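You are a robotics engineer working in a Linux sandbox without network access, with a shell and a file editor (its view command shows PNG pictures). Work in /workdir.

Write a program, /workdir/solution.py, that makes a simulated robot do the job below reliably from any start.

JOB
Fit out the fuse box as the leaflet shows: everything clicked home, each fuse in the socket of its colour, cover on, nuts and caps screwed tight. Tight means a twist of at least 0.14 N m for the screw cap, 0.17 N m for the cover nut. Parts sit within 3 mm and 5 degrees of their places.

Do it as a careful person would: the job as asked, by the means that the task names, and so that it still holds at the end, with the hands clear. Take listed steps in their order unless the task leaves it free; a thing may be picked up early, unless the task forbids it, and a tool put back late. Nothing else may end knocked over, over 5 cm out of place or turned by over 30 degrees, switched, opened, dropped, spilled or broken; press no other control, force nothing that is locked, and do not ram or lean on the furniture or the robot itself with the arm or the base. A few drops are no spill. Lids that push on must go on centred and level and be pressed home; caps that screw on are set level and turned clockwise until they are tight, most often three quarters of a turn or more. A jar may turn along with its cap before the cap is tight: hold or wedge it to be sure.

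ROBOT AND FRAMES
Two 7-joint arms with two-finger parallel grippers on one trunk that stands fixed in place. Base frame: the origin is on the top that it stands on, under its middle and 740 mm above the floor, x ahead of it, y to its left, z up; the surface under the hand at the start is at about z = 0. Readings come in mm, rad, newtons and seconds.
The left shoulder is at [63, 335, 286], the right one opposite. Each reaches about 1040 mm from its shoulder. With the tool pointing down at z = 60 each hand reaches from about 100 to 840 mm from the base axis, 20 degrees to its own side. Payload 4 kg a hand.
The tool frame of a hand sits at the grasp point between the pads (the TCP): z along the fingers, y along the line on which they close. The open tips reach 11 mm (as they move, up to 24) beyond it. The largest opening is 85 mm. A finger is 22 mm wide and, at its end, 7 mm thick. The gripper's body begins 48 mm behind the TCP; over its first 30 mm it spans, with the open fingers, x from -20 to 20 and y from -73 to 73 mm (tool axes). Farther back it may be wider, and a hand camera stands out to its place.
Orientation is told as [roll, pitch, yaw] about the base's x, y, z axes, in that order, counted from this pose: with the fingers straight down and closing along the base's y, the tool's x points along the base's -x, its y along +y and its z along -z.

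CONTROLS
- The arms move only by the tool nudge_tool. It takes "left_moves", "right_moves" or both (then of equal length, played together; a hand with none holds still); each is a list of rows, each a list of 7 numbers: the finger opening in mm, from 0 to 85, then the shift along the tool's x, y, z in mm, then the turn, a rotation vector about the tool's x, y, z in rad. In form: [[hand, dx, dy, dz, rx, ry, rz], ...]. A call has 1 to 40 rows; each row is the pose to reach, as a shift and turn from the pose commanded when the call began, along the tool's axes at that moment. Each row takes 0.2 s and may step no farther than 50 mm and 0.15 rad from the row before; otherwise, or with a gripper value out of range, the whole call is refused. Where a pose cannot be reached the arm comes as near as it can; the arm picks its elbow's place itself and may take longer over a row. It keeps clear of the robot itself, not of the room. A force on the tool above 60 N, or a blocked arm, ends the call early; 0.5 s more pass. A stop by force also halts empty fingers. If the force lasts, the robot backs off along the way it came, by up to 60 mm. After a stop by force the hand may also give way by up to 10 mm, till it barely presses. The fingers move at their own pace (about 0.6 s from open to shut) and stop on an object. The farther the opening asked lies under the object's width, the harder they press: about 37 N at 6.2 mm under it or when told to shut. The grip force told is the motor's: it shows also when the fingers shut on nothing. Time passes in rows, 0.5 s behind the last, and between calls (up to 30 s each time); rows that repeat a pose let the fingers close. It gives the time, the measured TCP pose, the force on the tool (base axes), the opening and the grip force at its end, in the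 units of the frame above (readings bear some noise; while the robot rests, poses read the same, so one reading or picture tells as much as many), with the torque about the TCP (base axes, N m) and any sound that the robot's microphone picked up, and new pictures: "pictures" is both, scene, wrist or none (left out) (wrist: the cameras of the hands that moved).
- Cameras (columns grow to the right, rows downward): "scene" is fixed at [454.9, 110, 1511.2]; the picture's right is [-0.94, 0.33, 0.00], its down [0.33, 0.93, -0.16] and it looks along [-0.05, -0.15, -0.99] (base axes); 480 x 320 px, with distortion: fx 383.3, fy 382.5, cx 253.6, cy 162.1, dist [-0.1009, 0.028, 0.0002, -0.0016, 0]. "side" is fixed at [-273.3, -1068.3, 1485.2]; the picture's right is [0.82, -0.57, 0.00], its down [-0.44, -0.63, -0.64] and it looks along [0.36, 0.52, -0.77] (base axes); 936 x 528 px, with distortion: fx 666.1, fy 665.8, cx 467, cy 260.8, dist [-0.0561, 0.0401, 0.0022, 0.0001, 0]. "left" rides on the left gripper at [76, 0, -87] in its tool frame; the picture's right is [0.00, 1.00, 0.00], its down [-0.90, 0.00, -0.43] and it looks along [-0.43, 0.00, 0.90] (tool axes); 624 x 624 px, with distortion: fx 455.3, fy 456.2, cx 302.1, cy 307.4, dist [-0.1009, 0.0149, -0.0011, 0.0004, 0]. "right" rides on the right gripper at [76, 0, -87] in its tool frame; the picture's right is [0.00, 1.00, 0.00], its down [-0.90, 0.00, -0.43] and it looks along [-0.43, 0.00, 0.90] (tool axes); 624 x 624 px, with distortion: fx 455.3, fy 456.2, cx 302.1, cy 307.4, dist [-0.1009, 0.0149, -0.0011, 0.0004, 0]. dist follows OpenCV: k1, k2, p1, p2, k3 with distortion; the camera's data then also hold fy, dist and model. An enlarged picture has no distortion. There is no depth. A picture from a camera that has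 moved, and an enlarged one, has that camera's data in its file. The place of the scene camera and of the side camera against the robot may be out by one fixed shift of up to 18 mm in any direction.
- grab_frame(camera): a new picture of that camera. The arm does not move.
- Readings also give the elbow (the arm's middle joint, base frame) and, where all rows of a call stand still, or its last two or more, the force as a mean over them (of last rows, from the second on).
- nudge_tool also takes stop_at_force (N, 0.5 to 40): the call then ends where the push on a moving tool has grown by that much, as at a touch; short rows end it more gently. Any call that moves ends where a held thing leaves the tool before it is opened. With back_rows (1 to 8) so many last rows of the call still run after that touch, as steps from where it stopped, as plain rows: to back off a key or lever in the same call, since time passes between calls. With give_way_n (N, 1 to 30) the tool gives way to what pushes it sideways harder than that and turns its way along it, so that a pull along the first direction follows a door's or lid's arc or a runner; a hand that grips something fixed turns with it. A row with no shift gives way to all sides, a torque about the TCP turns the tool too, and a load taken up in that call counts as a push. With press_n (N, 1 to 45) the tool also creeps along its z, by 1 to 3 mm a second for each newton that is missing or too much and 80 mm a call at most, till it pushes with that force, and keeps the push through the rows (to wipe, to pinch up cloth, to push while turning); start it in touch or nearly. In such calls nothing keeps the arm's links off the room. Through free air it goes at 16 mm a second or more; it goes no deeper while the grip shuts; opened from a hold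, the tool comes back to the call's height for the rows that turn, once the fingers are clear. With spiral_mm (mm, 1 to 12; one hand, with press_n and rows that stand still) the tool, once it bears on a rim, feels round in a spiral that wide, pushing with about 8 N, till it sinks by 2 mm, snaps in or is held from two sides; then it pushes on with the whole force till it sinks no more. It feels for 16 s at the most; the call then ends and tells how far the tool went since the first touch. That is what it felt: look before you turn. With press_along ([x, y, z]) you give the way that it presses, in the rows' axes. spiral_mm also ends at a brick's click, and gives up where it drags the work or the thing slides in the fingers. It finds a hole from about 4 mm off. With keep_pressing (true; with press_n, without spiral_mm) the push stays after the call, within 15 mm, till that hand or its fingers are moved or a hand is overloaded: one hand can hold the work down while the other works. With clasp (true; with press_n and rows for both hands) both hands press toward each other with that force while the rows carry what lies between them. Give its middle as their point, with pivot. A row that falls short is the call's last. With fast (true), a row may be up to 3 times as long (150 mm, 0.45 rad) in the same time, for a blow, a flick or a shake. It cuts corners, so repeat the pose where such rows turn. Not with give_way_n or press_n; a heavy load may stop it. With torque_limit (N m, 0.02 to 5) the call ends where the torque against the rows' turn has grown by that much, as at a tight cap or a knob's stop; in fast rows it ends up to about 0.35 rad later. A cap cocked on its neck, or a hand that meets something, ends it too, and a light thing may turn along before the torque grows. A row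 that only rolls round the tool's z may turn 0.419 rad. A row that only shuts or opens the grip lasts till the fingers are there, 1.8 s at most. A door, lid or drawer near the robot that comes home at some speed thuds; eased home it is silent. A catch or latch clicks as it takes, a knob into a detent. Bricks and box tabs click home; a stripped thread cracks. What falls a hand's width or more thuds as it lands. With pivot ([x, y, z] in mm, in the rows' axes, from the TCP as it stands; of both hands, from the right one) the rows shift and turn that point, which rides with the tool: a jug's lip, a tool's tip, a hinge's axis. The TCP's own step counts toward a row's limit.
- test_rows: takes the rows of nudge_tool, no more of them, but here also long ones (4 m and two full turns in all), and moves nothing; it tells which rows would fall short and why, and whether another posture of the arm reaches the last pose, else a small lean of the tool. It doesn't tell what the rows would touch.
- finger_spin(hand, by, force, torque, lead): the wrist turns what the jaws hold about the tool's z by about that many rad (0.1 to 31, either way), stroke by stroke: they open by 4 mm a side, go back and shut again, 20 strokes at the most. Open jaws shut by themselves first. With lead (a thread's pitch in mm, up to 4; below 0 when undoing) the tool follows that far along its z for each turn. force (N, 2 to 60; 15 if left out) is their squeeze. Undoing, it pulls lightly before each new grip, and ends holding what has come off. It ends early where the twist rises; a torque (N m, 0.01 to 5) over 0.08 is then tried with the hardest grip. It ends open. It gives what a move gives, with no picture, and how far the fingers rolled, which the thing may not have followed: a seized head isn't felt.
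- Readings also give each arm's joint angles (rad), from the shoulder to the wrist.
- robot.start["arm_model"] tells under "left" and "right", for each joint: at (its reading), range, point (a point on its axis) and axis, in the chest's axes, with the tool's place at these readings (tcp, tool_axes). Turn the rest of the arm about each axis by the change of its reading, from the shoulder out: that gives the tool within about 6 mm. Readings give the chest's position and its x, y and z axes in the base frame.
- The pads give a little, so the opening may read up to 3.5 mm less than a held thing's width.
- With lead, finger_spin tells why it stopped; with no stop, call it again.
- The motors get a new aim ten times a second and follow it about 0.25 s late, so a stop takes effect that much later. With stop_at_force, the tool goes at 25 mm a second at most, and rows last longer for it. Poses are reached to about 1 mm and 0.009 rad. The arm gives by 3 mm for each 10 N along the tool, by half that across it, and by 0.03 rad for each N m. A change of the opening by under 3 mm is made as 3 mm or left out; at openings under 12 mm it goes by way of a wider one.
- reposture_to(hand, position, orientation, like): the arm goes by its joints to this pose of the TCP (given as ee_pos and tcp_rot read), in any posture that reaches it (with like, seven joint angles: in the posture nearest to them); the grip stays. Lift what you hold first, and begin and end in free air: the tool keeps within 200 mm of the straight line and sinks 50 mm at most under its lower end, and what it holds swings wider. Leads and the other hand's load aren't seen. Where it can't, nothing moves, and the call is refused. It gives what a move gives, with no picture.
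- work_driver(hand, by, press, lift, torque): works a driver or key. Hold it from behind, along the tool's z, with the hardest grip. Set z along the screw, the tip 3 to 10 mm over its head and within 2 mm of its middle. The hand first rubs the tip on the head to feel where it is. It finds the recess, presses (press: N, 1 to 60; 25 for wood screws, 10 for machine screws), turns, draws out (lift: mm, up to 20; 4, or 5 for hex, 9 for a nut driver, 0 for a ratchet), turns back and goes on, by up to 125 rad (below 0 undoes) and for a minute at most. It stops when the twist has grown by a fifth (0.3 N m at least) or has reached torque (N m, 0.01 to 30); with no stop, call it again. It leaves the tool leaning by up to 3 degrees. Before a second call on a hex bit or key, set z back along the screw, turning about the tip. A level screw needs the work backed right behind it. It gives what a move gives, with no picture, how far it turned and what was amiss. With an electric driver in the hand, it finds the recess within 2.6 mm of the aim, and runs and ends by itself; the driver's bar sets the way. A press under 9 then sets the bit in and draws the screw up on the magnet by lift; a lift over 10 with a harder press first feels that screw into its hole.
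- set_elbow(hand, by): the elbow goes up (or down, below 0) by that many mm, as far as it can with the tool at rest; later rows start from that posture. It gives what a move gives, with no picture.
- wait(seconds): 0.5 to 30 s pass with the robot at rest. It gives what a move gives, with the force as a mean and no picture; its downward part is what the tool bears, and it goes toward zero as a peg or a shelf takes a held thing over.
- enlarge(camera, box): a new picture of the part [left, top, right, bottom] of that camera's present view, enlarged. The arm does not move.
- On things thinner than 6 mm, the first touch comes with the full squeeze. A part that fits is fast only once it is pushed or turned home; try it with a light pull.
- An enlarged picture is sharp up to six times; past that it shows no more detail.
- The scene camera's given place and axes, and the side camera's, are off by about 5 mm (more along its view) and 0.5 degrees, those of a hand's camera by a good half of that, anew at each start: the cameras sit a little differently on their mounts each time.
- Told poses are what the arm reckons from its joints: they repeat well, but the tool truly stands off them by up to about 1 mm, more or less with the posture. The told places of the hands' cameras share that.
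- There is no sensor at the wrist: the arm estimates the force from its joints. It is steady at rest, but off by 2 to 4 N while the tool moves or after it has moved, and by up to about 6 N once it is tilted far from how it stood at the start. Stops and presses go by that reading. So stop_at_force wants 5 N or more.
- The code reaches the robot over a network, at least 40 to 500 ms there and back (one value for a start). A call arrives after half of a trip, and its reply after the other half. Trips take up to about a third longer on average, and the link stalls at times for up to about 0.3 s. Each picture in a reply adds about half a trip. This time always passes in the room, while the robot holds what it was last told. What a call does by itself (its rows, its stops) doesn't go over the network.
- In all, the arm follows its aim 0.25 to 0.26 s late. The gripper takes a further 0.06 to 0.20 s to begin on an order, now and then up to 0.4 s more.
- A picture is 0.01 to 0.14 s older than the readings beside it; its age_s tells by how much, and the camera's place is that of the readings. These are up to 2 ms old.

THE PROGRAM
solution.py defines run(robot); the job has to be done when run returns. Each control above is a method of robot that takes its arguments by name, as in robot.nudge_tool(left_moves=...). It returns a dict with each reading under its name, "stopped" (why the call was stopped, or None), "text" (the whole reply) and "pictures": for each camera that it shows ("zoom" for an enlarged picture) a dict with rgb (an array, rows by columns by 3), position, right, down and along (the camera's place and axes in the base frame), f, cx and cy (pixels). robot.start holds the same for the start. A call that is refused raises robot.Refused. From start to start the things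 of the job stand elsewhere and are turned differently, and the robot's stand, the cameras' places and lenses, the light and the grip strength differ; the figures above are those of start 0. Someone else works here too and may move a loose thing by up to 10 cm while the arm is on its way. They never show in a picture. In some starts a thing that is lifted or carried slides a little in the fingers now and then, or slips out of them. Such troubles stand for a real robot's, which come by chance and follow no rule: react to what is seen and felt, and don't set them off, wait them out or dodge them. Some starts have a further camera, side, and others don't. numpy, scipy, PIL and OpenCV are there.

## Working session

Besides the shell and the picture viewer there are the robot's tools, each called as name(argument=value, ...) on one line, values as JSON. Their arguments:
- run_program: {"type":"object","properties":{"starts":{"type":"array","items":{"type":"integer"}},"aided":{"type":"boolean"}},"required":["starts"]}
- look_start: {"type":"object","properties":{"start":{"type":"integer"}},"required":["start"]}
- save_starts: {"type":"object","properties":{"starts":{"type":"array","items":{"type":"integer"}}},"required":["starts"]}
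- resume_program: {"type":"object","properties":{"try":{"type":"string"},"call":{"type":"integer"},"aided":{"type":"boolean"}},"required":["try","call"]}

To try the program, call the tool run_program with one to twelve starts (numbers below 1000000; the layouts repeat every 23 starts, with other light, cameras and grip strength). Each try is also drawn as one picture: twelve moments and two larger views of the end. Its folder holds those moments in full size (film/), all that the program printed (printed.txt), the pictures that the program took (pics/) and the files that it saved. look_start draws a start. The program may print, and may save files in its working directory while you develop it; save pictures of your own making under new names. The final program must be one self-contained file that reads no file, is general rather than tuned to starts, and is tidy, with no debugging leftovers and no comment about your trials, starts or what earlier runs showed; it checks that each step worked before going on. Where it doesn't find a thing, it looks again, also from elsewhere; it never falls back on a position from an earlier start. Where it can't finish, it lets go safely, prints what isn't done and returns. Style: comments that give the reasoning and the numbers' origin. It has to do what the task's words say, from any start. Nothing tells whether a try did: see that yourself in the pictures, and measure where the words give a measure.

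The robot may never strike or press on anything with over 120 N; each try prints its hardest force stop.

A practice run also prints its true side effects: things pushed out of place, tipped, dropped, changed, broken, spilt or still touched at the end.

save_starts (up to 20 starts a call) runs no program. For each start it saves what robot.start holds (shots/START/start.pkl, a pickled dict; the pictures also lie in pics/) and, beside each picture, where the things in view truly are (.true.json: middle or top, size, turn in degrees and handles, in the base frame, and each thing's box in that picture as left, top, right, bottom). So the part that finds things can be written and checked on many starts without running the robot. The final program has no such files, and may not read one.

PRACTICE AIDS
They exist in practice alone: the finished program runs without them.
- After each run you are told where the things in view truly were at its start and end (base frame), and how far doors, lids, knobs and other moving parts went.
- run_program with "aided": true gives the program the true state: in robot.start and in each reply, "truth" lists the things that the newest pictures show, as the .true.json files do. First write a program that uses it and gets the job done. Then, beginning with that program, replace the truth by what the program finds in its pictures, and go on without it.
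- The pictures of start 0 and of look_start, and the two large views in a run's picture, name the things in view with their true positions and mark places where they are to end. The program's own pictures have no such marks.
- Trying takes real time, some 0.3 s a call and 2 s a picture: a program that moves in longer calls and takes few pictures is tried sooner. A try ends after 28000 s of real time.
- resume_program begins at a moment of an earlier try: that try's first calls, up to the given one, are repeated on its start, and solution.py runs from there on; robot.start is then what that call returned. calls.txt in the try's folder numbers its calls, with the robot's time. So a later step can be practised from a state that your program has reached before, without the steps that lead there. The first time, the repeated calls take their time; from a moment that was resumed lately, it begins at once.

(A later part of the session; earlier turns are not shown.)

```bash
cd /workdir; cat src/e_chain.py src/f_room.py src/g_arm.py
```

```text
# ---------------------------------------------------------------------------- kinematics

SWIVELS = np.radians(np.arange(-90, 91, 10))  # the elbow's places round the shoulder-wrist line
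LIMIT_MARGIN = 0.06  # rad kept from each joint's end, for the robot's own small corrections


class Chain:
    """One arm's kinematics, from the model that the robot gives at the start."""

    def __init__(self, start, hand):
        model = start["arm_model"][hand]
        # Undo the angles at which the model is given: the arm then stands straight up, with
        # the joints' axes along z and y by turns.
        T, points, axes = pose(start["chest position"]), [], []
        for point, axis, angle in zip(np.array(model["point"]), unit(np.array(model["axis"])), model["at"]):
            points.append(placed(T, point))
            axes.append(T[:3, :3] @ axis)
            T = T @ twisted(np.eye(4), point, 0, -angle * axis)
        self.points = np.array(points + [placed(T, model["tcp"])])
        self.axis = np.abs(axes).argmax(1)
        self.sign = np.sign(np.array(axes)[range(7), self.axis])
        self.tool_axes = np.round(T[:3, :3] @ np.transpose(model["tool_axes"]))
        self.limits = np.array(model["range"])
        self.shoulder = np.r_[self.points[0, :2], self.points[1, 2]]
        self.upper_arm, self.forearm, self.hand = np.diff(self.points[1::2, 2])

    def frames(self, q):
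        """For postures q (count x 7): the joints' points and axes, and the tool's poses."""
        R, points, axes = np.tile(np.eye(3), (len(q), 1, 1)), [np.tile(self.points[0], (len(q), 1))], []
        for i in range(7):
            axes.append(R[:, :, self.axis[i]] * self.sign[i])
            R = R @ turn(self.axis[i], q[:, i] * self.sign[i])
            points.append(points[i] + R @ (self.points[i + 1] - self.points[i]))
        return np.stack(points[:7], 1), np.stack(axes, 1), pose(points[7], R @ self.tool_axes)

    def tool(self, q):
        return self.frames(np.atleast_2d(q))[2].reshape(np.shape(q)[:-1] + (4, 4))

    def margin(self, q):
        return np.minimum(q - self.limits[:, 0], self.limits[:, 1] - q).min(-1)

    def postures(self, T):
        """Rough postures that give the tool the pose T, and how awkward each is (in seconds,
        so that it can be weighed against travel).  The links' small offsets are left out."""
        line = T[:3, 3] - self.hand * T[:3, 2] - self.shoulder
        distance, u = length(line), unit(line)
        bend = (distance ** 2 - self.upper_arm ** 2 - self.forearm ** 2) / (2 * self.upper_arm * self.forearm)
        if abs(bend) > 1:
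            return np.zeros((0, 7)), np.zeros(0)
        elbow = np.full(len(SWIVELS), np.arccos(bend))
        top = unit(UP - u[2] * u)
        out = np.cos(SWIVELS)[:, None] * top + np.sin(SWIVELS)[:, None] * np.cross(u, top)
        along = (self.upper_arm + self.forearm * bend) / distance
        z, y = along * u + np.sqrt(1 - along ** 2) * out, np.cross(out, u)
        upper = np.stack([np.cross(y, z), y, z], 2)
        wrist = np.swapaxes(upper @ turn(1, elbow), 1, 2) @ T[:3, :3] @ self.tool_axes.T

        def angles(R, side):  # about z, y and z again; there are two solutions
            return np.c_[np.arctan2(side * R[:, 1, 2], side * R[:, 0, 2]),
                         side * np.arccos(np.clip(R[:, 2, 2], -1, 1)),
                         np.arctan2(side * R[:, 2, 1], -side * R[:, 2, 0])]

        q = np.vstack([np.c_[angles(upper, a), elbow, angles(wrist, b)]
                       for a in (1, -1) for b in (1, -1)]) * self.sign
        margin = self.margin(q)
        # The robot is most at ease with its elbow up and its joints well within their ranges.
        awkward = 8 * np.abs(np.tile(SWIVELS, 4)) + 40 * np.maximum(0.3 - margin, 0) + 6 * (np.abs(q[:, 2]) > 1.6)
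        return q[margin > 0], awkward[margin > 0]

    def follow(self, q, poses):
        """The exact postures near q for each of poses, or None if one is out of reach."""
        q = np.tile(q, (len(poses), 1))
        for _ in range(6):
            points, axes, T = self.frames(q)
            # 300 mm count as much as 1 rad.
            error = np.c_[(poses - T)[:, :3, 3] / 300,
                          Rotation.from_matrix(poses[:, :3, :3] @ np.swapaxes(T[:, :3, :3], 1, 2)).as_rotvec()]
            J = np.concatenate([np.cross(axes, T[:, None, :3, 3] - points) / 300, axes], 2)
            q += (J @ np.linalg.solve(np.swapaxes(J, 1, 2) @ J + 1e-3 * np.eye(6), error[..., None]))[..., 0]
        return q if length(error).max() < 0.003 and self.margin(q).min() > LIMIT_MARGIN else None

    def balls(self, q, carried):
        """For postures q: the column, the upper arm, the forearm and what the tool carries
        (balls in its frame), each as balls.  The radii take in the joints' housings."""
        points, _, T = self.frames(q)

        def link(a, b, count, radius):
            centres = np.linspace(a, b, count, axis=1)
            return np.concatenate([centres, np.full(centres.shape[:2] + (1,), radius)], 2)

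        foot = np.tile(self.shoulder * [1, 1, 0], (len(q), 1))
        return (link(foot, points[:, 1], 9, 50), link(points[:, 1], points[:, 3], 10, 58),
                link(points[:, 3], points[:, 5], 8, 52), balls_at(T, carried))


def balls_at(T, balls):
    centres = placed(T, balls[:, :3])
    return np.concatenate([centres, np.broadcast_to(balls[:, 3:], centres.shape[:-1] + (1,))], -1)


def travel_time(q, to):
    """Seconds that reposture_to takes, as timed."""
    return 0.7 + 2.9 * np.abs(to - q).max(-1)


# ------------------------------------------------------------------------------ the room

# The robot's camera mast between the arms, as balls: foot, bracket, leaning pole and head.
MAST = np.array([(0, 0, z, 50) for z in (5, 40)]
                + [(x, y, 97, 26) for x in range(-110, 66, 25) for y in (-12, 12)]
                + [(-23 - 0.237 * z, 0, 110 + z, 26) for z in range(0, 650, 25)]
                + [(-135, 0, 830, 80)], float)
BENCH_TOP = Thing(Body([block(3000, 3000, (-100, 0))]), np.eye(4))

# The bench's free top in the box's frame; the box is screwed to it.  Beyond it lie a wall at
# the left and at the back, and another job's things at the right.
BENCH_X, BENCH_Y = (-605, 800), (-432, 405)


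def furniture(box):
    """The fixed things round the box, measured from pictures and made 10 mm or so larger."""
    leaflet = pose((0, 172, 0), turn(0, -0.515))  # it leans back; the block takes in its stand
    return [Thing(BOX, box),
            Thing(Body([block((201, 384), (50, 98), (0, 33))]), box),  # the empty fuse rack
            Thing(Body([block(222, (0, 60), (0, 355))]), box @ leaflet),
            Thing(Body([block(222, (200, BENCH_Y[1]), (0, 8))]), box),
            Thing(Body([block(60, (290, BENCH_Y[1]), (0, 200))]), box),
            Thing(Body([block((-900, BENCH_X[0]), 1500, (0, 2000))]), box),
            Thing(Body([block(1500, (BENCH_Y[1], 700), (0, 2000))]), box),
            Thing(Body([block((BENCH_X[1], 1500), BENCH_Y, (0, 350))]), box)]


# Till the box is found, the arms keep over the leaflet's height and clear of the walls as
# they would be if the robot stood as near to them as the bench allows.
UNKNOWN_ROOM = [Thing(Body([solid]), np.eye(4)) for solid in (
    block((250, 1500), 1500, (0, 320)), block((630, 1500), 1500, (0, 2000)),
    block(1500, (420, 1500), (0, 2000)))]


def gap(balls, things, spheres, enough=30.0):
    """The least distance of each set of balls (... x count x 4) from things and from spheres
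    (other balls); larger distances than enough are told as enough."""
    centres, radii = balls[..., :3], balls[..., 3]
    reach = radii.max() + enough
    low, high = centres.reshape(-1, 3).min(0) - reach, centres.reshape(-1, 3).max(0) + reach

    def near(centre, radius):
        return length(centre - np.clip(centre, low, high)) < radius

    least = np.full(radii.shape, enough)
    for thing in things:
        if near(thing.centre, thing.shape.radius):
            least = np.minimum(least, thing.distance(centres, radii + enough) - radii)
    for sphere in spheres[near(spheres[:, :3], spheres[:, 3])]:
        least = np.minimum(least, length(centres - sphere[:3]) - radii - sphere[3])
    return least.min(-1)


def gap_between(balls, others):
    """The least distance between two sets of balls (count x ... x 4), for each count."""
    a, b = balls[:, :, None], others[:, None]
    return (length(a[..., :3] - b[..., :3]) - a[..., 3] - b[..., 3]).min((1, 2))


def in_sight(eye, points, balls):
    """Whether the lines from eye to points pass all balls."""
    rays = unit(points - eye)
    along = rays @ (balls[:, :3] - eye).T
    passes = length(balls[:, :3] - eye) ** 2 - along ** 2 > balls[:, 3] ** 2
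    return (passes | (along < 0) | (along > length(points - eye)[:, None])).all(1)


# ------------------------------------------------------------------------------- the arms

class Trouble(Exception):
    """A step did not work as planned; it can be tried again."""


GIVE = 0.3  # mm that an arm gives for each newton


class Arm:
    """One arm with its gripper and camera: its commands, and what it last read."""

    def __init__(self, robot, hand):
        self.robot, self.hand = robot, hand
        self.chain, self.camera = Chain(robot.start, hand), Camera()
        self.opening = WIDEST  # as commanded
        self.part = None  # the part in the fingers,
        self.held = None  # its pose in the tool's frame,
        self.held_width = None  # and the opening at which they stopped on it
        self.box = None  # the box's pose as this arm reckons it
        self.heard = []
        self._read(robot.start)
        self.aim = self.T  # rows count from the commanded pose, which readings only come near
        self.adrift = False  # if the commanded pose is only roughly known, as after a push
        self.camera_pose = inverse(self.T) @ camera_pose(robot.start["pictures"][hand])

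    def _read(self, reply):
        def reading(name):
            return reply[f"{self.hand}_{name}"]

        self.T = pose(reading("ee_pos"), Rotation.from_euler("xyz", reading("tcp_rot")).as_matrix() @ TOOL_DOWN)
        self.q, self.width = np.array(reading("joint angles")), reading("opening")
        self.force = np.array(reading("force"))
        self.stopped = reply.get("stopped")
        self.heard.append(str(reply.get("heard")))

    def _check(self, reply):
        """Read a move's reply, and notice if the part has left the fingers."""
        self._read(reply)
        if self.part is None:
            return
        if abs(self.width - self.held_width) > 3 or "left the tool" in (self.stopped or ""):
            part, self.part = self.part, None
            part.doubted = True
            self.lose_aim()
            raise Trouble(f"the {part.kind} slipped out of the fingers")
        self.part.T = self.T @ self.held

    def carried(self):
        """The hand and its load, as balls in the tool's frame."""
        balls = hand_balls(self.width)
        return balls if self.part is None else np.vstack([balls, balls_at(self.held, self.part.kind.balls)])

    def balls(self):
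        return np.hstack(self.chain.balls(self.q[None], self.carried()))[0]

    def go(self, q):
        """Move by the joints to a posture."""
        T = self.chain.tool(q)
        angles = Rotation.from_matrix(T[:3, :3] @ TOOL_DOWN).as_euler("xyz")
        reply = self.robot.reposture_to(hand=self.hand, position=T[:3, 3].tolist(),
                                        orientation=angles.tolist(), like=q.tolist())
        self.adrift = False
        self._check(reply)
        self._arrive(T)

    def move(self, T, opening=None, step=30, touch=None):
        """Move the tool straight to the pose T, by step mm a row.  With touch, stop where it
        meets that force, and tell whether it did."""
        way = inverse(self.aim) @ T
        way = np.r_[way[:3, 3], Rotation.from_matrix(way[:3, :3]).as_rotvec()]
        count = int(min(40, max(length(way[:3]) / step, length(way[3:]) / 0.1) + 1))
        self._nudge(np.linspace(way / count, way, count), opening, **{"stop_at_force": touch} if touch else {})
        if touch and "force on the tool changed" in (self.stopped or ""):
            self.lose_aim()
            return True
        self._arrive(T)
        return False

    def _arrive(self, T):
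        # Neither a pose out of reach nor a mild bump stops a call, so the readings have to tell.
        slack = 6 if self.adrift else 1
        if self.stopped or length((self.T - T)[:3, 3]) > 3 * slack or angle_between(self.T, T) > 0.04 * slack:
            self.lose_aim()
            raise Trouble(f"the {self.hand} hand fell short of its aim ({self.stopped})")
        self.aim, self.adrift = self.T if self.adrift else T, False

    def lose_aim(self):
        """Reckon the commanded pose anew: it lies as far beyond the measured one as the arm
        has given.  The next move through free air will show it exactly."""
        self.aim, self.adrift = pose(-GIVE * self.force * (length(self.force) > 8)) @ self.T, True

    def _nudge(self, rows, opening=None, **options):
        self.opening = self.opening if opening is None else opening
        moves = [[float(self.opening), *row] for row in rows.tolist()]
        self._check(self.robot.nudge_tool(**{self.hand + "_moves": moves}, **options))

    def press(self, force, seconds=1.0, **options):
        """Push along the tool with a force."""
        self._nudge(np.zeros((round(seconds / 0.2), 6)), press_n=force, **options)
        self.lose_aim()

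    def fingers(self, opening):
        self._nudge(np.zeros((1, 6)), opening)
        if self.stopped:
            self.lose_aim()

    def grasp(self, part, width):
        self.fingers(0)
        # The pads' give takes up to 3.5 mm off the reading.
        if not -4 < self.width - width < 2:
            part.doubted = True
            raise Trouble(f"the fingers shut to {self.width} mm on a {part.kind} of {width} mm")
        # Shutting on it has brought the part to the middle between the pads and in line with them.
        self.part, self.held_width = part, self.width

    def release(self, opening):
        self.part = None
        self.fingers(opening)

    def spin(self, angle, torque, lead):
        """Screw what is between the fingers in by an angle at most, and end with them open.
        Returns the angle rolled and whether the torque was reached."""
        self.part = None
        reply = self.robot.finger_spin(hand=self.hand, by=angle, force=15, torque=torque, lead=lead)
        self._read(reply)
        self.opening = self.width
        self.lose_aim()
        log("   spin", {k: v for k, v in reply.items() if not k.startswith(("left_", "right_", "chest", "text", "pict", "truth"))})  # dev
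        return reply["fingers rolled"], "rose to the torque" in (self.stopped or "")

    def picture(self, rest_of_robot=None):
        """A new picture, with the hand masked out; or the whole robot, if its other balls are given."""
        reply = self.robot.grab_frame(camera=self.hand)
        links = self.chain.balls(self.q[None], hand_balls(self.width))
        in_front = links[3][0] if rest_of_robot is None else np.vstack([rest_of_robot, *np.hstack(links)])
        return View(reply["pictures"][self.hand], self.camera, in_front)
```

```bash
cd /workdir; cat src/h_plan.py
```

```text
# ------------------------------------------------------------------------------ planning

# Out of the way: the arm stands nearly straight up over its own foot.
PARKED = np.array([0, -0.05, 0, 0.55, 0, 0.6, 0])
BACK = 110.0  # a part this far ahead of its grip is in the middle of the hand camera's picture
LIFT = 110.0  # lifted this far, a part passes over the tallest things (96 mm)
HAND_CHANGE = 12.0  # seconds that it takes to park one arm and bring out the other
ONE_MORE_PICK = 35.0  # seconds, with the cost of leaning the hand for it
EASY = 12.0  # the most that a visit costs for its leaning, with room and a clear view

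# Places on the bench, 20 mm apart, as far as the arms reach.
CELLS = np.array(list(itertools.product(range(-260, 861, 20), range(-1060, 861, 20), [0])), float)


TAKE, LEAVE, FIT = range(3)  # what a visit is for


class Visit:
    """How an arm comes to a part that stands at a pose, to take it or to leave it there.

    free and laden are the tool's ways out from there, with open fingers and with the part;
    q, q_free and q_laden are the postures there and at their outer ends.
    """

    def __init__(self, arm, grip, at, opening, lifts):
        self.arm, self.grip, self.at, self.opening = arm, grip, at, opening
        self.T = at @ grip.T
        back = self.T @ pose((0, 0, -BACK))
        self.free = [back] if back[2, 3] > 125 else [back, raised(back, 150 - back[2, 3])]
        self.laden = [raised(self.T, LIFT)] if lifts else self.free
        self.q = self.q_free = self.q_laden = None
        self.cost = self.ease = None  # with and without the way there


def usable(tools):
    """Whether tool poses lean by 60 degrees at most, with the fingers closing on the level."""
    return (tools[..., 2, 2] < -0.48) & (np.abs(tools[..., 2, 1]) < 0.3)


def lean_cost(tools):
    """Leaning costs room and sureness; like all costs here it is reckoned in seconds."""
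    return 8 * np.arccos(-tools[..., 2, 2].clip(-1, 1)) ** 2


class Planner:
    """Knows what stands where, and finds grips, postures and routes that keep clear of it."""

    def __init__(self, arms):
        self.arms, self.in_use = arms, None
        self.box, self.furniture, self.parts = None, UNKNOWN_ROOM, []
        self.chance = np.random.default_rng(0)
        self.shunned = []  # arms with postures that have led to trouble

    def things(self, but=None):
        return self.furniture + [part for part in self.parts if part is not but]

    def other(self, arm):
        return self.arms[arm is self.arms[0]]

    def spheres(self, arm):
        """The rest of the robot while this arm works."""
        return np.vstack([MAST, *np.hstack(self.other(arm).chain.balls(PARKED[None], hand_balls(WIDEST)))])

    def on_bench(self, points, margin=0):
        x, y, _ = placed(inverse(self.box), points).T
        return ((x > BENCH_X[0] + margin) & (x < BENCH_X[1] - margin)
                & (y > BENCH_Y[0] + margin) & (y < BENCH_Y[1] - margin))

    @staticmethod
    def link_gap(links, things, spheres):
        """How far the arm's links keep from things, and its hand from the arm.  The elbow is
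        the robot's to place, so 10 mm are taken off for its wandering."""
        column, upper_arm, forearm, hand = links
        return np.minimum(gap(np.hstack([upper_arm, forearm]), things, spheres, 40.0) - 10,
                          gap_between(hand, np.hstack([column, upper_arm[:, :6]])))

    def room_at(self, arm, q, spheres):
        """The clearance of the whole arm and its load in postures q."""
        links, things = arm.chain.balls(q, arm.carried()), self.things(but=arm.part)
        return np.minimum(gap(links[3], things + [BENCH_TOP], spheres), self.link_gap(links, things, spheres))

    def posture(self, arm, T):
        """The handiest posture for a pose in free air, or None."""
        postures, awkward = arm.chain.postures(T)
        for i in np.argsort(awkward + travel_time(arm.q, postures))[:6]:
            q = arm.chain.follow(postures[i], T[None])
            if q is not None and self.room_at(arm, q, self.spheres(arm))[0] > 20:
                return q[0]
        return None

    def route(self, arm, goal, refused):
        """Postures by which the arm gets to the goal posture, the first not among refused.

        reposture_to moves all joints evenly, and wants the tool within 200 mm of the straight
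        line and at most 50 mm under its lower end.  This is a search for the quickest such
        legs, through raised and random postures, each leg checked when it comes up.
        """
        chain, spheres = arm.chain, np.vstack([MAST, self.other(arm).balls()])

        def passable(a, b):
            q = np.linspace(a, b, int(np.abs(b - a).max() / 0.03) + 3)
            tcp = chain.tool(q)[:, :3, 3]
            way = unit(tcp[-1] - tcp[0] + 1e-6)
            nearest = tcp[0] + np.outer(np.clip((tcp - tcp[0]) @ way, 0, length(tcp[-1] - tcp[0])), way)
            if length(tcp - nearest).max() > 170 or tcp[:, 2].min() < min(tcp[0, 2], tcp[-1, 2]) - 30:
                return False
            room = self.room_at(arm, q, spheres)
            # Near an end that has less than 15 mm of room, that has to do.
            needed = np.min([np.full(len(q), 15.0)]
                            + [room[i] - 3 + 0.1 * length(tcp - tcp[i]) for i, end in ((0, a), (-1, b))
                               if end is arm.q or end is goal], 0)
            return (room > needed).all()

        ends = np.array([arm.q, goal])
        lifted = [chain.follow(q, raised(chain.tool(q), np.array([height]))) for q in ends for height in (70, 160, 280)]
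        # Joints 2, 4 and 6 straighten the arm upward, where it can swing round freely.
        line = np.linspace(*ends, 5)
        upward = (PARKED - line) * [0, 1, 0, 1, 0, 1, 0]
        vias = np.vstack([line[1:-1], *(q for q in lifted if q is not None),
                          *(line + share * upward for share in (0.25, 0.5, 1)),
                          np.repeat(line + 0.2 * upward, 12, 0) + self.chance.normal(0, 0.3, (60, 7))])
        vias = vias[(chain.margin(vias) > 0.1) & (self.room_at(arm, vias, spheres) > 20)]
        stops, reached = [arm.q, goal, *vias], set()
        queue = [(0.0, 0.0, [0])]
        while queue:
            _, time, path = heapq.heappop(queue)
            here = stops[path[-1]]
            if path[-1] in reached or len(path) > 1 and not passable(stops[path[-2]], here):
                continue
            if len(path) == 2 and any(np.array_equal(here, q) for q in refused):
                continue
            if here is goal:
                return [stops[i] for i in path[1:]]
            reached.add(path[-1])
            for i, q in enumerate(stops):
                if i not in reached:
                    then = time + travel_time(here, q)
                    heapq.heappush(queue, (then + (q is not goal) * travel_time(q, goal), then, path + [i]))
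        raise Trouble(f"the {arm.hand} arm finds no clear way")

    def visit(self, arm, part, grip, poses, coming_from, purpose):
        """The best visit to the part in this grip, standing at one of poses; or None."""
        things, spheres = self.things(but=part), self.spheres(arm)
        tools = poses @ grip.T
        poses, tools = poses[usable(tools)], tools[usable(tools)]
        if len(poses) == 0:
            return None

        def room(balls, offsets):
            if purpose == FIT:  # there the tips are meant to come close to the part's seat
                balls = balls[balls[:, 3] > 4]
            return gap(balls_at(offsets, balls), things, spheres, 10.0).min(0)

        steps = np.array([0, 8, 18, 30, 45, 65, 85, BACK])
        backing = tools @ pose(np.outer(-steps, UP))[:, None]
        shut = hand_balls(grip.width, padding=3)
        lifts = room(shut, raised(tools, steps[:, None] * LIFT / BACK)) > 1.5
        # 8 mm a side round the part if there is room, else 4.
        openings = np.minimum(grip.width + np.array([16, 8]), WIDEST)
        rooms = np.array([room(hand_balls(o, padding=3), backing) for o in openings])
        narrow = rooms[1] > rooms[0] + 2
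        clear = np.minimum(rooms[narrow.astype(int), range(len(tools))], room(shut, tools[None]))
        clear = np.where(gap(balls_at(tools, shut), [BENCH_TOP], MAST) > 0.3, clear, 0)
        costs = lean_cost(tools) + 1.5 * np.maximum(8 - clear, 0) + 2 * narrow + 4 * ~lifts
        if purpose == TAKE:
            # The camera has to see the whole part, and judges its place badly from the side.
            corners = part.shape.centre + 0.3 * CUBE * (part.shape.high - part.shape.low)
            lines = np.linspace(placed(inverse(grip.T), corners), arm.camera_pose[:3, 3] - BACK * UP, 12)
            costs += 15 * (room(np.c_[lines.reshape(-1, 3), np.full(96, 4)], tools[None]) <= 0)
            steep = -(tools @ arm.camera_pose)[:, 2, 2]
            costs += 15 * np.maximum(0.7 - steep, 0)
            clear = clear * (steep > 0.5)

        options = []
        for i in np.flatnonzero(clear > 1.5):
            postures, awkward = arm.chain.postures(tools[i])
            total = costs[i] + awkward + travel_time(coming_from, postures)
            for shunning, q in self.shunned:
                total += 15 * (shunning is arm) * (np.abs(postures - q).max(1) < 0.5)
            options += [(total[j], i, postures[j]) for j in np.argsort(total)[:3]]
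        for cost, i, q in sorted(options, key=lambda option: option[0])[:16]:
            visit = Visit(arm, grip, poses[i], openings[int(narrow[i])], lifts[i])
            q = arm.chain.follow(q, np.array([visit.T, visit.free[0], visit.free[-1], visit.laden[-1]]))
            if q is not None and self.link_gap(arm.chain.balls(q, shut), things, spheres).min() > 12:
                visit.q, _, visit.q_free, visit.q_laden = q
                visit.cost, visit.ease = cost, cost - travel_time(coming_from, visit.q)
                return visit
        return None

    def transfer(self, picks, part, targets, purpose, least=np.inf):
        """The best of picks for taking the part to one of the target poses, the visit that
        leaves it there, and their cost; or None if there is none that costs under least."""
        def cost(pick):
            return pick.cost + HAND_CHANGE * (pick.arm is not self.in_use)

        best = None
        for pick in sorted(picks, key=cost):
            if cost(pick) + lean_cost(targets @ pick.grip.T).min() + 2 < least:
                place = self.visit(pick.arm, part, pick.grip, targets, pick.q_laden, purpose)
                if place and cost(pick) + place.cost < least:
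                    least = cost(pick) + place.cost
                    best = pick, place, least
        return best

    def picks(self, part, ways, T):
        """The visits that can take the part from the pose T, in ways (pairs of arm and grip)."""
        poses = part.kind.equivalents(T)
        return filter(None, (self.visit(arm, part, grip, poses, arm.q, TAKE) for arm, grip in ways))

    def free_spots(self, part, near):
        """Places on the bench with room for a part and the fingers, each with its cost for
        being cramped or out of the way; the handiest first."""
        cells = CELLS[self.on_bench(CELLS, 90)]
        feet = np.array([[*arm.chain.shoulder[:2], 10, 100] for arm in self.arms])
        radius = length(part.shape.high[:2] - part.shape.centre[:2])
        room = gap(np.c_[cells + 5 * UP, np.full(len(cells), radius)][:, None],
                   self.things(but=part), np.vstack([MAST, feet]), 90.0)
        # An arm moves most freely at about 450 mm from its foot.
        ease = np.min([np.abs(length(cells[:, :2] - foot[:2]) - 450) for foot in feet], 0)
        costs = (length(cells - part.centre) + length(cells - near) + 3 * ease) / 150 + (90 - room) / 8
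        spots = []
        for i in np.argsort(costs):
            if room[i] > 25 and len(spots) < 25 and all(length(cells[i] - spot) > 80 for spot, _ in spots):
                spots.append((cells[i], costs[i]))
        return spots

    def plan(self, part, goal):
        """The next pick and place for a part, and whether that takes it to its goal.

        A part goes into the box upright, held from straight above.  If it can't be taken like
        that where it is, it is first put on a free spot, as near to upright as it can be."""
        kind, goals = part.kind, part.kind.equivalents(goal)
        every_way = list(itertools.product(self.arms, kind.grips))
        finishing = [(arm, grip) for arm, grip in every_way
                     if grip.fits and self.visit(arm, part, grip, goals, arm.q, FIT)]
        if not finishing:
            raise Trouble(f"no hand reaches the place of the {kind}")
        direct = self.transfer(self.picks(part, finishing, part.T), part, goals, FIT)
        if direct:
            return *direct[:2], True
        picks, spots = list(self.picks(part, every_way, part.T)), self.free_spots(part, goal[:3, 3])
        standing_up = [(arm, grip) for arm, grip in every_way if usable(grip.T)]
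        best, least = None, np.inf
        for rest in sorted(kind.rests, key=lambda T: -T[2, 2]):
            able, upright = [pick for pick in picks if usable(rest @ pick.grip.T)], rest[2, 2] > 0.9
            onward = finishing if upright else standing_up
            for spot, cost in spots if able else ():
                cost += ONE_MORE_PICK * (not upright)
                targets = pose(spot, turn(2, circle(12))) @ rest
                if not self.transfer(able, part, targets, LEAVE, least - cost):
                    continue
                # It has to be easy to go on from there.
                easy = np.resize([any(pick.ease < EASY for pick in self.picks(part, onward, T))
                                  for T in (targets[:1] if kind.is_round and upright else targets)], 12)
                aside = easy.any() and self.transfer(able, part, targets[easy], LEAVE, least - cost)
                if aside:
                    best, least = aside[:2], cost + aside[2]
        if best is None:
            raise Trouble(f"the {kind} can't be gripped where it is")
        return *best, False
```

```bash
cd /workdir; cat src/i_job.py tmp/dev.py
```

```text
# -------------------------------------------------------------------------------- the job

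LOOKING_DOWN = np.diag([1.0, -1.0, -1.0])  # a camera's axes
SURVEY_HEIGHT = 530.0  # from here a picture spans 700 mm and the smallest part 18 pixels
ATTEMPTS = 8  # picks for one part, counting those that stand it up


class Job(Planner):
    def __init__(self, robot):
        super().__init__([Arm(robot, hand) for hand in HANDS])
        self.robot = robot
        self.lookouts = [lookout for arm in self.arms for lookout in self.lookouts_of(arm)]
        self.socket_colours = None
        self.visiting = None  # the visit under way

    # .................................................................... getting about

    def travel(self, arm, goal):
        if arm is not self.in_use:
            self.park()
            self.in_use = arm
        refused = []
        while len(refused) < 4:
            try:
                for q in self.route(arm, goal, refused):
                    arm.go(q)
                return
            except self.robot.Refused as refusal:
                log("   refused:", refusal)  # dev
                refused.append(q)
        raise Trouble(f"the {arm.hand} arm refuses the way")

    def park(self):
        if self.in_use:
            self.travel(self.in_use, np.r_[PARKED[:6], self.in_use.q[6].clip(-2, 2)])
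            self.in_use = None

    def picture(self, arm):
        return arm.picture(np.vstack([MAST, self.other(arm).balls()]))

    # .................................................................. finding things

    def lookouts_of(self, arm):
        """Poses from which the arm's camera looks straight down, each with a rough posture
        and the cells that the robot doesn't hide from there."""
        for azimuth, radius, roll in itertools.product(circle(12), (170, 330, 500), circle(6)):
            eye = arm.chain.shoulder * [1, 1, 0] + turn(2, azimuth) @ [radius, 0, SURVEY_HEIGHT]
            camera = pose(eye, turn(2, azimuth + roll) @ LOOKING_DOWN)
            T = camera @ inverse(arm.camera_pose)
            postures, awkward = arm.chain.postures(T)
            if len(postures) and awkward.min() < 5:
                q = postures[awkward.argmin()]
                local = placed(inverse(camera), CELLS)
                shown = (np.abs(local[:, :2]) < 0.58 * local[:, 2:]).all(1)  # the picture less its rim
                balls = np.vstack([self.spheres(arm), *np.hstack(arm.chain.balls(q[None], hand_balls(WIDEST)))])
                shown[shown] = in_sight(eye, CELLS[shown], balls + [0, 0, 0, 4])
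                yield arm, T, q, shown

    def tour(self, odds, count):
        """Pictures from on high, each from where the most is to be gained for the time.
        odds tells for each cell how likely the thing sought is there."""
        lookouts = list(self.lookouts)
        while count and lookouts:
            odds = odds * (gap(np.c_[CELLS + 3 * UP, 0 * odds][:, None], self.settled(), MAST) > 0)
            worth = [odds[shown].sum() / (4 + travel_time(arm.q, q) + HAND_CHANGE * (arm is not self.in_use))
                     for arm, _, q, shown in lookouts]
            arm, T, _, shown = lookouts.pop(np.argmax(worth))
            q = self.posture(arm, T)
            if q is None:
                continue
            try:
                self.travel(arm, q)
            except Trouble:
                continue
            if arm.opening < WIDEST:
                arm.fingers(WIDEST)
            view = self.picture(arm)
            yield view
            count -= 1
            # Bare wood settles a cell.  Anything else that no known thing explains calls for
            # another look, though less so each time.
            index, inside = view.lookup(view.project(CELLS))
            open_ = inside & ~view.taken_by(self.settled())[index]
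            bare = cv2.erode(view.wood.astype(np.uint8), np.ones((11, 11), np.uint8))[index] > 0
            odds = odds * np.select([open_ & bare, open_, shown], [0.003, 0.7, 0.6], 1)

    def settled(self):
        """The things whose places are certain."""
        return [] if self.box is None else self.furniture + [p for p in self.parts if not p.doubted]

    def missing(self):
        found = [part.kind for part in self.parts if not part.doubted]
        return [kind for kind in KINDS if found.count(kind) < kind.count]

    def notice(self, view):
        """Add the missing parts that a picture shows."""
        for part in find_parts(view, self.missing(), self.settled(), self.on_bench):
            if part.kind in self.missing():
                doubted = [p for p in self.parts if p.kind is part.kind and p.doubted]
                if doubted:
                    self.parts.remove(min(doubted, key=lambda p: length(p.centre - part.centre)))
                self.parts.append(part)
                log("   found", part.kind, part.centre.round(), "up %.1f quality %.2f" % (part.T[2, 2], part.quality))  # dev

    def search(self, enough, count):
        """Look round the bench till enough() holds: first where parts were lost, within the
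        100 mm that someone may have moved them, and then outward from the box."""
        odds = np.exp(-(length(CELLS - self.box[:3, 3]) / 550) ** 4)
        for part in self.parts:
            if part.doubted:
                odds = odds + 300 * np.exp(-(length((CELLS - part.centre)[:, :2]) / 120) ** 2)
        for view in self.tour(odds * self.on_bench(CELLS), count) if not enough() else ():
            self.notice(view)
            if enough():
                break

    def calibrate(self, arm):
        """Learn how the camera truly sits on the hand, and where the box is.

        The box lies level on the bench, and has to come out at one place whichever way the
        hand is turned over it.  Returns the pictures."""
        postures = [self.posture(arm, pose(self.box[:3, 3] + 340 * UP, turn(2, roll) @ LOOKING_DOWN)
                                 @ inverse(arm.camera_pose)) for roll in circle(12)]
        postures = sorted((q for q in postures if q is not None and abs(q[6]) < 2.4), key=lambda q: q[6])
        if not postures:
            raise Trouble(f"the {arm.hand} hand can't look at the box")
        if abs(postures[-1][6] - arm.q[6]) < abs(postures[0][6] - arm.q[6]):
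            postures.reverse()
        views, sightings = [], []
        for q in (postures[0], postures[len(postures) // 2], postures[-1]):
            self.travel(arm, q)
            view = self.picture(arm)
            T, support = fit_edges([view], BOX, self.box, LOOSE * [1, 1, 1, 0.1, 0.1, 0.1], 18)
            log("   box", (T @ inverse(self.box))[:3, :3].round(4)[[2, 0, 1], [1, 2, 0]], T[:3, 3].round(1), "support %.2f" % support)  # dev
            if support > GOOD:
                views.append(view)
                sightings.append(inverse(view.T) @ T)
        if len(views) < 2:
            raise Trouble(f"the {arm.hand} hand's camera doesn't make out the box")

        def unpack(x):
            return pose(x[:3], Rotation.from_rotvec(x[3:6]).as_matrix()), self.box @ pose([*x[6:8], 0], turn(2, x[8]))

        def misfit(x):
            mount, box = unpack(x)
            errors = np.array([inverse(box) @ view.told @ mount @ seen for view, seen in zip(views, sightings)])
            # An arm's told pose is good to about 0.5 mm and 2 mrad, its camera's to 3 mm and 6 mrad.
            return np.r_[errors[:, :3, 3].ravel() / 0.5, Rotation.from_matrix(errors[:, :3, :3]).as_rotvec().ravel() / 0.002,
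                         x[:3] / 3, x[3:6] / 0.006]

        fit = least_squares(misfit, np.zeros(9), x_scale="jac")
        arm.camera.mount, arm.box = unpack(fit.x)
        log("   mount", fit.x[:3].round(2), (fit.x[3:6] * 1000).round(1), "box", arm.box[:3, 3].round(1), fit.x[8].round(4), "misfit", fit.fun.round(1))  # dev
        return views

    def get_to_know(self):
        """Find the box, calibrate both cameras on it, read its labels and find the parts."""
        left, right = self.arms
        for arm in (right, left):
            arm.move(raised(arm.aim, max(440 - arm.T[2, 3], 0)), step=45)
        self.in_use = left
        for view in self.tour(np.exp(-(length(CELLS - [320, 0, 0]) / 200) ** 2), 8):
            box = find_box(view)
            if box is not None:
                break
        else:
            raise Trouble("the fuse box can't be found")
        self.box = pose(box[:3, 3] * [1, 1, 0], turn(2, np.arctan2(box[1, 0], box[0, 0])))
        self.furniture, views = furniture(self.box), []
        for arm in (self.in_use, self.other(self.in_use)):
            views += self.calibrate(arm)
            self.box, self.furniture = arm.box, furniture(arm.box)
        self.socket_colours = read_labels(views, self.box)
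        for view in views:
            self.notice(view)
        self.search(lambda: not self.missing(), 16)

    # .................................................................. taking a part

    def choose(self, kind):
        """A loose part of this kind, the nearest to the box; searched for if there is none."""
        def loose():
            return [p for p in self.parts if p.kind is kind and not p.doubted and not p.installed]

        self.search(loose, 12)
        if not loose():
            raise Trouble(f"no {kind} is to be found")
        return min(loose(), key=lambda p: length(p.centre - self.box[:3, 3]))

    def look_closely(self, arm, part):
        # The robot's outline is drawn generously, and would blot out a part that stands by its foot.
        view, others = arm.picture(), [t for t in self.settled() if t is not part]
        seen, _ = match_at(view, part.kind, part.centre, view.taken_by(others), others, 0.3)
        log("   close look", seen and ((seen.centre - part.centre).round(1), "up %.1f quality %.2f" % (seen.T[2, 2], seen.quality)))  # dev
        if seen is None or seen.quality < 0.35:
            part.doubted = True
            self.notice(self.picture(arm))
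            raise Trouble(f"the {part.kind} isn't where it was")
        part.T = seen.T

    def come_to(self, part, goal):
        """Plan, and bring the hand to look at the part; again if what it sees upsets the plan."""
        for _ in range(4):
            pick, place, final = self.plan(part, goal)
            arm, self.visiting = pick.arm, pick
            log("  plan", arm.hand, "final" if final else place.at[:3, 3].round(), "lean %.0f %.0f" % tuple(np.degrees(np.arccos(-v.T[2, 2].clip(-1, 1))) for v in (pick, place)), "opening", pick.opening, "cost %.1f %.1f" % (pick.cost, place.cost))  # dev
            self.travel(arm, pick.q_free)
            if len(pick.free) > 1 or arm.opening < WIDEST:
                arm.move(pick.free[0], WIDEST)
            self.look_closely(arm, part)
            poses = np.array([T for T in part.kind.equivalents(part.T) if angle_between(T, pick.at) < 0.2])
            pick = len(poses) and self.visit(arm, part, pick.grip, poses, arm.q, TAKE)
            if pick and length((pick.free[0] - arm.T)[:3, 3]) < 25:
                return pick, place, final
        raise Trouble(f"the {part.kind} looks different from each side")

    def take(self, part, pick):
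        arm, grip, others = pick.arm, pick.grip, self.things(but=part)
        # A last look with the tips 8 mm short of the part, in case it has just been moved.
        depth = tip_reach(grip.width) - placed(inverse(grip.T), part.shape.skin)[:, 2].min() + 8
        arm.move(pick.T @ pose((0, 0, -depth)), pick.opening)
        view = arm.picture()
        part.T, support = fit_edges([view], part.shape, pick.at, ON_BENCH * [0.1, 0.1, 1, 1, 1, 0.1], 12, others)
        score, judged, _ = colour_match(view, part.shape, part.T, view.taken_by([]))
        log("   last look", (part.T - pick.at)[:3, 3].round(1), "%.3f" % angle_between(part.T, pick.at), "support %.2f colour %.2f" % (support, score / max(judged, 1)))  # dev
        if score < 0.1 * judged or length((part.T - pick.at)[:3, 3]) > 4:
            part.doubted = True
            raise Trouble(f"the {part.kind} has been moved")
        T = part.T @ grip.T
        if arm.move(T, step=15, touch=8) and length((arm.T - T)[:3, 3]) > 1.5:
            part.doubted = True
            raise Trouble(f"the fingers met something on their way to the {part.kind}")
        arm.held = inverse(grip.T)
        arm.grasp(part, grip.width)
        for way in pick.laden:
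            arm.move(way)

    # .................................................................. leaving a part

    def withdraw(self, place, T):
        """Open the fingers and take the hand back from the pose T along its own axis."""
        arm = place.arm
        if arm.part:
            arm.release(place.opening)
        arm.move(T @ pose((0, 0, -BACK)))
        for way in place.free[1:]:
            arm.move(way)

    def put_down(self, place):
        arm, part = place.arm, place.arm.part
        self.travel(arm, place.q_laden)
        for way in place.laden[-2::-1]:
            arm.move(way)
        arm.move(raised(place.T, 8))
        # It may have slid in the fingers, so the bench is felt for.
        arm.move(raised(place.T, -6), step=3, touch=6)
        part.T = place.at
        self.withdraw(place, arm.T)

    def line_up(self, arm):
        """Measure the held part and the box in one picture, so that the arm's and the camera's
        errors drop out of the difference.  Corrects arm.held and returns the box's pose."""
        part, view, axes = arm.part, self.picture(arm), arm.T[:3, :3]
        expected = arm.T @ arm.held
        # Between the pads a part can slide along x and z and swing about y.  One picture is
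        # weak on depth and swing, so these are left as they were unless they have clearly changed.
        loose, s1 = fit_edges([view], part.shape, expected, np.array([3, 1, 3, 0.01, 0.1, 0.01]), 24, axes=axes)
        tight, s2 = fit_edges([view], part.shape, expected, np.array([1, 1, 0.02, 0.001, 0.001, 0.005]), 9, axes=axes)
        slid = length((loose - expected)[:3, 3]) > 4 or angle_between(loose, expected) > 0.06
        for name, T, s in (("loose", loose, s1), ("tight", tight, s2)):  # dev
            log("   held", name, (axes.T @ (placed(T, part.shape.centre) - placed(expected, part.shape.centre))).round(2), (axes.T @ Rotation.from_matrix(T[:3, :3] @ expected[:3, :3].T).as_rotvec() * 57.3).round(1), "support %.2f" % s)  # dev
        part.T = loose if slid and s1 > s2 else tight
        arm.held = inverse(arm.T) @ part.T
        if part.kind is COVER_KIND:  # it hides the box
            return arm.box
        box, support = fit_edges([view], BOX, arm.box, np.array([2, 2, 2, 0.001, 0.001, 0.003]), 10, self.parts)
        log("   box", (inverse(arm.box) @ box)[:3, 3].round(2), "support %.2f" % support)  # dev
        return box if support > 0.3 else arm.box

    def put_in(self, place):
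        """Bring the held part to its place in the box and press or screw it home."""
        arm, part = place.arm, place.arm.part
        kind, goal = part.kind, inverse(self.box) @ place.at
        self.travel(arm, place.q_laden)
        for _ in range(3):
            arm.move(raised(arm.box @ goal @ inverse(arm.held), kind.hover - kind.seat))
            home = self.line_up(arm) @ goal @ inverse(arm.held)
            arm.move(raised(home, arm.aim[2, 3] - home[2, 3]))
            if self.press_home(arm, kind, home):
                break
            arm.move(raised(arm.T, 12))
        else:
            raise Trouble(f"the {kind} doesn't go in")
        if kind.pitch and not SKIP_SCREWING:
            self.screw_tight(arm, part, home)
        part.T, part.installed = arm.box @ goal, True
        self.withdraw(place, arm.T)
        view = self.picture(arm)
        T, support = fit_edges([view], part.shape, part.T, LEVEL * [0.3, 0.3, 1, 1, 1, 1], 10, self.things(but=part))
        log("   check", (inverse(part.T) @ T)[:3, 3].round(1), "%.3f support %.2f" % (angle_between(T, part.T), support))  # dev

    def press_home(self, arm, kind, home):
        """Lower the held part and push it in; tells whether it went.  A screw part only has to
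        enter.  home is the tool's pose with the part seated."""
        def foot():
            return kind.seat + arm.T[2, 3] - home[2, 3]

        arm.heard = []
        arm.move(raised(home, -2), step=5, touch=6)
        log("   touch %.1f" % foot(), (arm.T - home)[:2, 3].round(1), "grip", arm.held_width)  # dev
        if foot() > kind.entered:
            arm.press(kind.push, spiral_mm=3)
            log("   spiral %.1f" % foot(), (arm.T - home)[:2, 3].round(1), arm.stopped)  # dev
        else:
            arm.press(kind.push)
        log("   pressed %.1f" % foot(), (arm.T - home)[:2, 3].round(1), arm.force, arm.heard)  # dev
        return foot() < kind.entered

    def screw_tight(self, arm, part, home):
        kind, rolled = part.kind, 0
        # The thread is used up after so many rad; two more turns allow for finding its start.
        enough = 2 * np.pi * ((kind.entered - kind.seat) / kind.pitch + 2)
        while rolled < enough:
            angle, tight = arm.spin(min(30, enough - rolled + 0.1), kind.torque, kind.pitch)
            rolled += abs(angle)
            log("   rolled %.1f, tool %.1f over home" % (rolled, arm.T[2, 3] - home[2, 3]))  # dev
            if tight:
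                return
            if arm.stopped or abs(angle) < 0.1:
                break
        part.doubted = True
        raise Trouble(f"the {kind} doesn't tighten ({arm.stopped})")

    # ....................................................................... the steps

    def recover(self):
        """After trouble: leave a held part on the bench, and get the hand up into free air."""
        arm = self.in_use
        if arm is None:
            return
        if arm.part is None and arm.opening == 0:
            arm.fingers(min(arm.width + 10, WIDEST))
        if arm.T[2, 3] < 150:
            arm.move(raised(arm.T, LIFT) if arm.part else arm.T @ pose((0, 0, -70)))
        if arm.part:
            part, grip = arm.part, Grip(inverse(arm.held), arm.held_width, False)
            rest = max(part.kind.rests, key=lambda T: T[2, :3] @ part.T[2, :3])
            for spot, _ in self.free_spots(part, part.centre):
                place = self.visit(arm, part, grip, pose(spot, turn(2, circle(24))) @ rest, arm.q, LEAVE)
                if place:
                    return self.put_down(place)
            raise Trouble(f"there is no room to put the {part.kind} down")

    def fit(self, kind, goal):
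        """Get a part of this kind home at the goal pose; tells whether that worked."""
        self.shunned = []
        for _ in range(ATTEMPTS):
            part = self.visiting = None
            try:
                if self.in_use and self.in_use.part:
                    self.recover()
                part = self.choose(kind)
                pick, place, final = self.come_to(part, goal)
                self.take(part, pick)
                self.visiting = place
                if final:
                    self.put_in(place)
                else:
                    self.put_down(place)
            except (Trouble, self.robot.Refused) as trouble:
                print(f"{kind}: {trouble}")
                if self.visiting:  # next time another posture is preferred
                    self.shunned.append((self.visiting.arm, self.visiting.q))
                try:
                    self.recover()
                except (Trouble, self.robot.Refused) as more:
                    print(f"{kind}: {more}")
            if part and part.installed:
                return True
        return False

    def steps(self):
        """The leaflet's steps in their order: kinds of part with their places in the box."""
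        places = ([(GROMMET_KIND, at) for at in GROMMET_AT]
                  + [(EARTH_BAR, (POCKET_X, RAIL_Y)), (NEUTRAL_BAR, (-POCKET_X, RAIL_Y))]
                  + [(kind, ((i - 1.5) * SLOT_PITCH, RAIL_Y)) for i, kind in enumerate(MODULES)]
                  + [(FUSES[colour], at) for colour, at in zip(self.socket_colours, SOCKET_AT)]
                  + [(COVER_KIND, (0, 0))]
                  + [(NUT_KIND, at) for at in STUD_AT] + [(CAP_KIND, at) for at in SOCKET_AT])
        return [(kind, self.box @ pose((*at, kind.seat))) for kind, at in places]


def run(robot):
    job = Job(robot)
    try:
        job.get_to_know()
        steps = job.steps()
        while steps and job.fit(*steps[0]):
            steps.pop(0)
        if steps:
            print("Not done:", ", ".join(kind.name for kind, _ in steps))
        job.park()
    except (Trouble, robot.Refused) as trouble:
        print("Not done:", trouble)


# ---- dev ----
import pickle as _pk, time as _tm, traceback as _tb
np.set_printoptions(precision=2, suppress=True, linewidth=200, legacy='1.25')
_S = dict(t=0.0, n=0, t0=_tm.time())
def log(*a): print('%4d %6.1f' % (_S['n'], _S['t']), *a)
class Recorder:
    def __init__(s, robot):
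        s.r = robot; s.start = robot.start; s.Refused = robot.Refused; s.f = open('record.pkl', 'wb'); s.keep('start', {}, robot.start)
    def keep(s, name, k, reply):
        if isinstance(reply, dict):
            reply = dict(reply); reply['pictures'] = {c: {**p, 'rgb': cv2.imencode('.png', p['rgb'])[1]} for c, p in (reply.get('pictures') or {}).items()}
        _pk.dump((name, k, reply), s.f); s.f.flush()
    def __getattr__(s, name):
        def call(**k):
            _S['n'] += 1
            try: reply = getattr(s.r, name)(**k)
            except s.r.Refused as e:
                s.keep(name, k, str(e)); raise
            s.keep(name, k, reply); _S['t'] = reply.get('time_s', _S['t'])
            odd = reply.get('stopped') and 'as much as was asked' not in reply['stopped']
            if odd or 'thud' in str(reply.get('heard')) or 'crack' in str(reply.get('heard')): log('   !!', name, reply.get('stopped'), reply.get('heard'))
            return reply
        return call
_run, _fit = run, Job.fit
def _fit2(job, kind, goal):
    log('STEP', kind, 'real %.0f' % (_tm.time() - _S['t0']))
    if not any(p.installed for p in job.parts) and type(job.robot).__name__ == 'Recorder':
        _pk.dump((job.box, [(p.kind.name, p.T, p.quality) for p in job.parts], job.socket_colours), open('layout.pkl', 'wb'))
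        log('SURVEY', len(job.parts), 'missing', [k.name for k in job.missing()], 'colours', job.socket_colours, 'least q %.2f' % min(p.quality for p in job.parts))
    if SURVEY_ONLY: return False
    return _fit(job, kind, goal)
Job.fit = _fit2
def run(robot):
    _S.update(t=0.0, n=0, t0=_tm.time())
    try: _run(Recorder(robot) if type(robot).__name__ not in ('Fake', 'Replay') else robot)
    except Exception: print(_tb.format_exc())
    log('END real %.0f' % (_tm.time() - _S['t0']))
```

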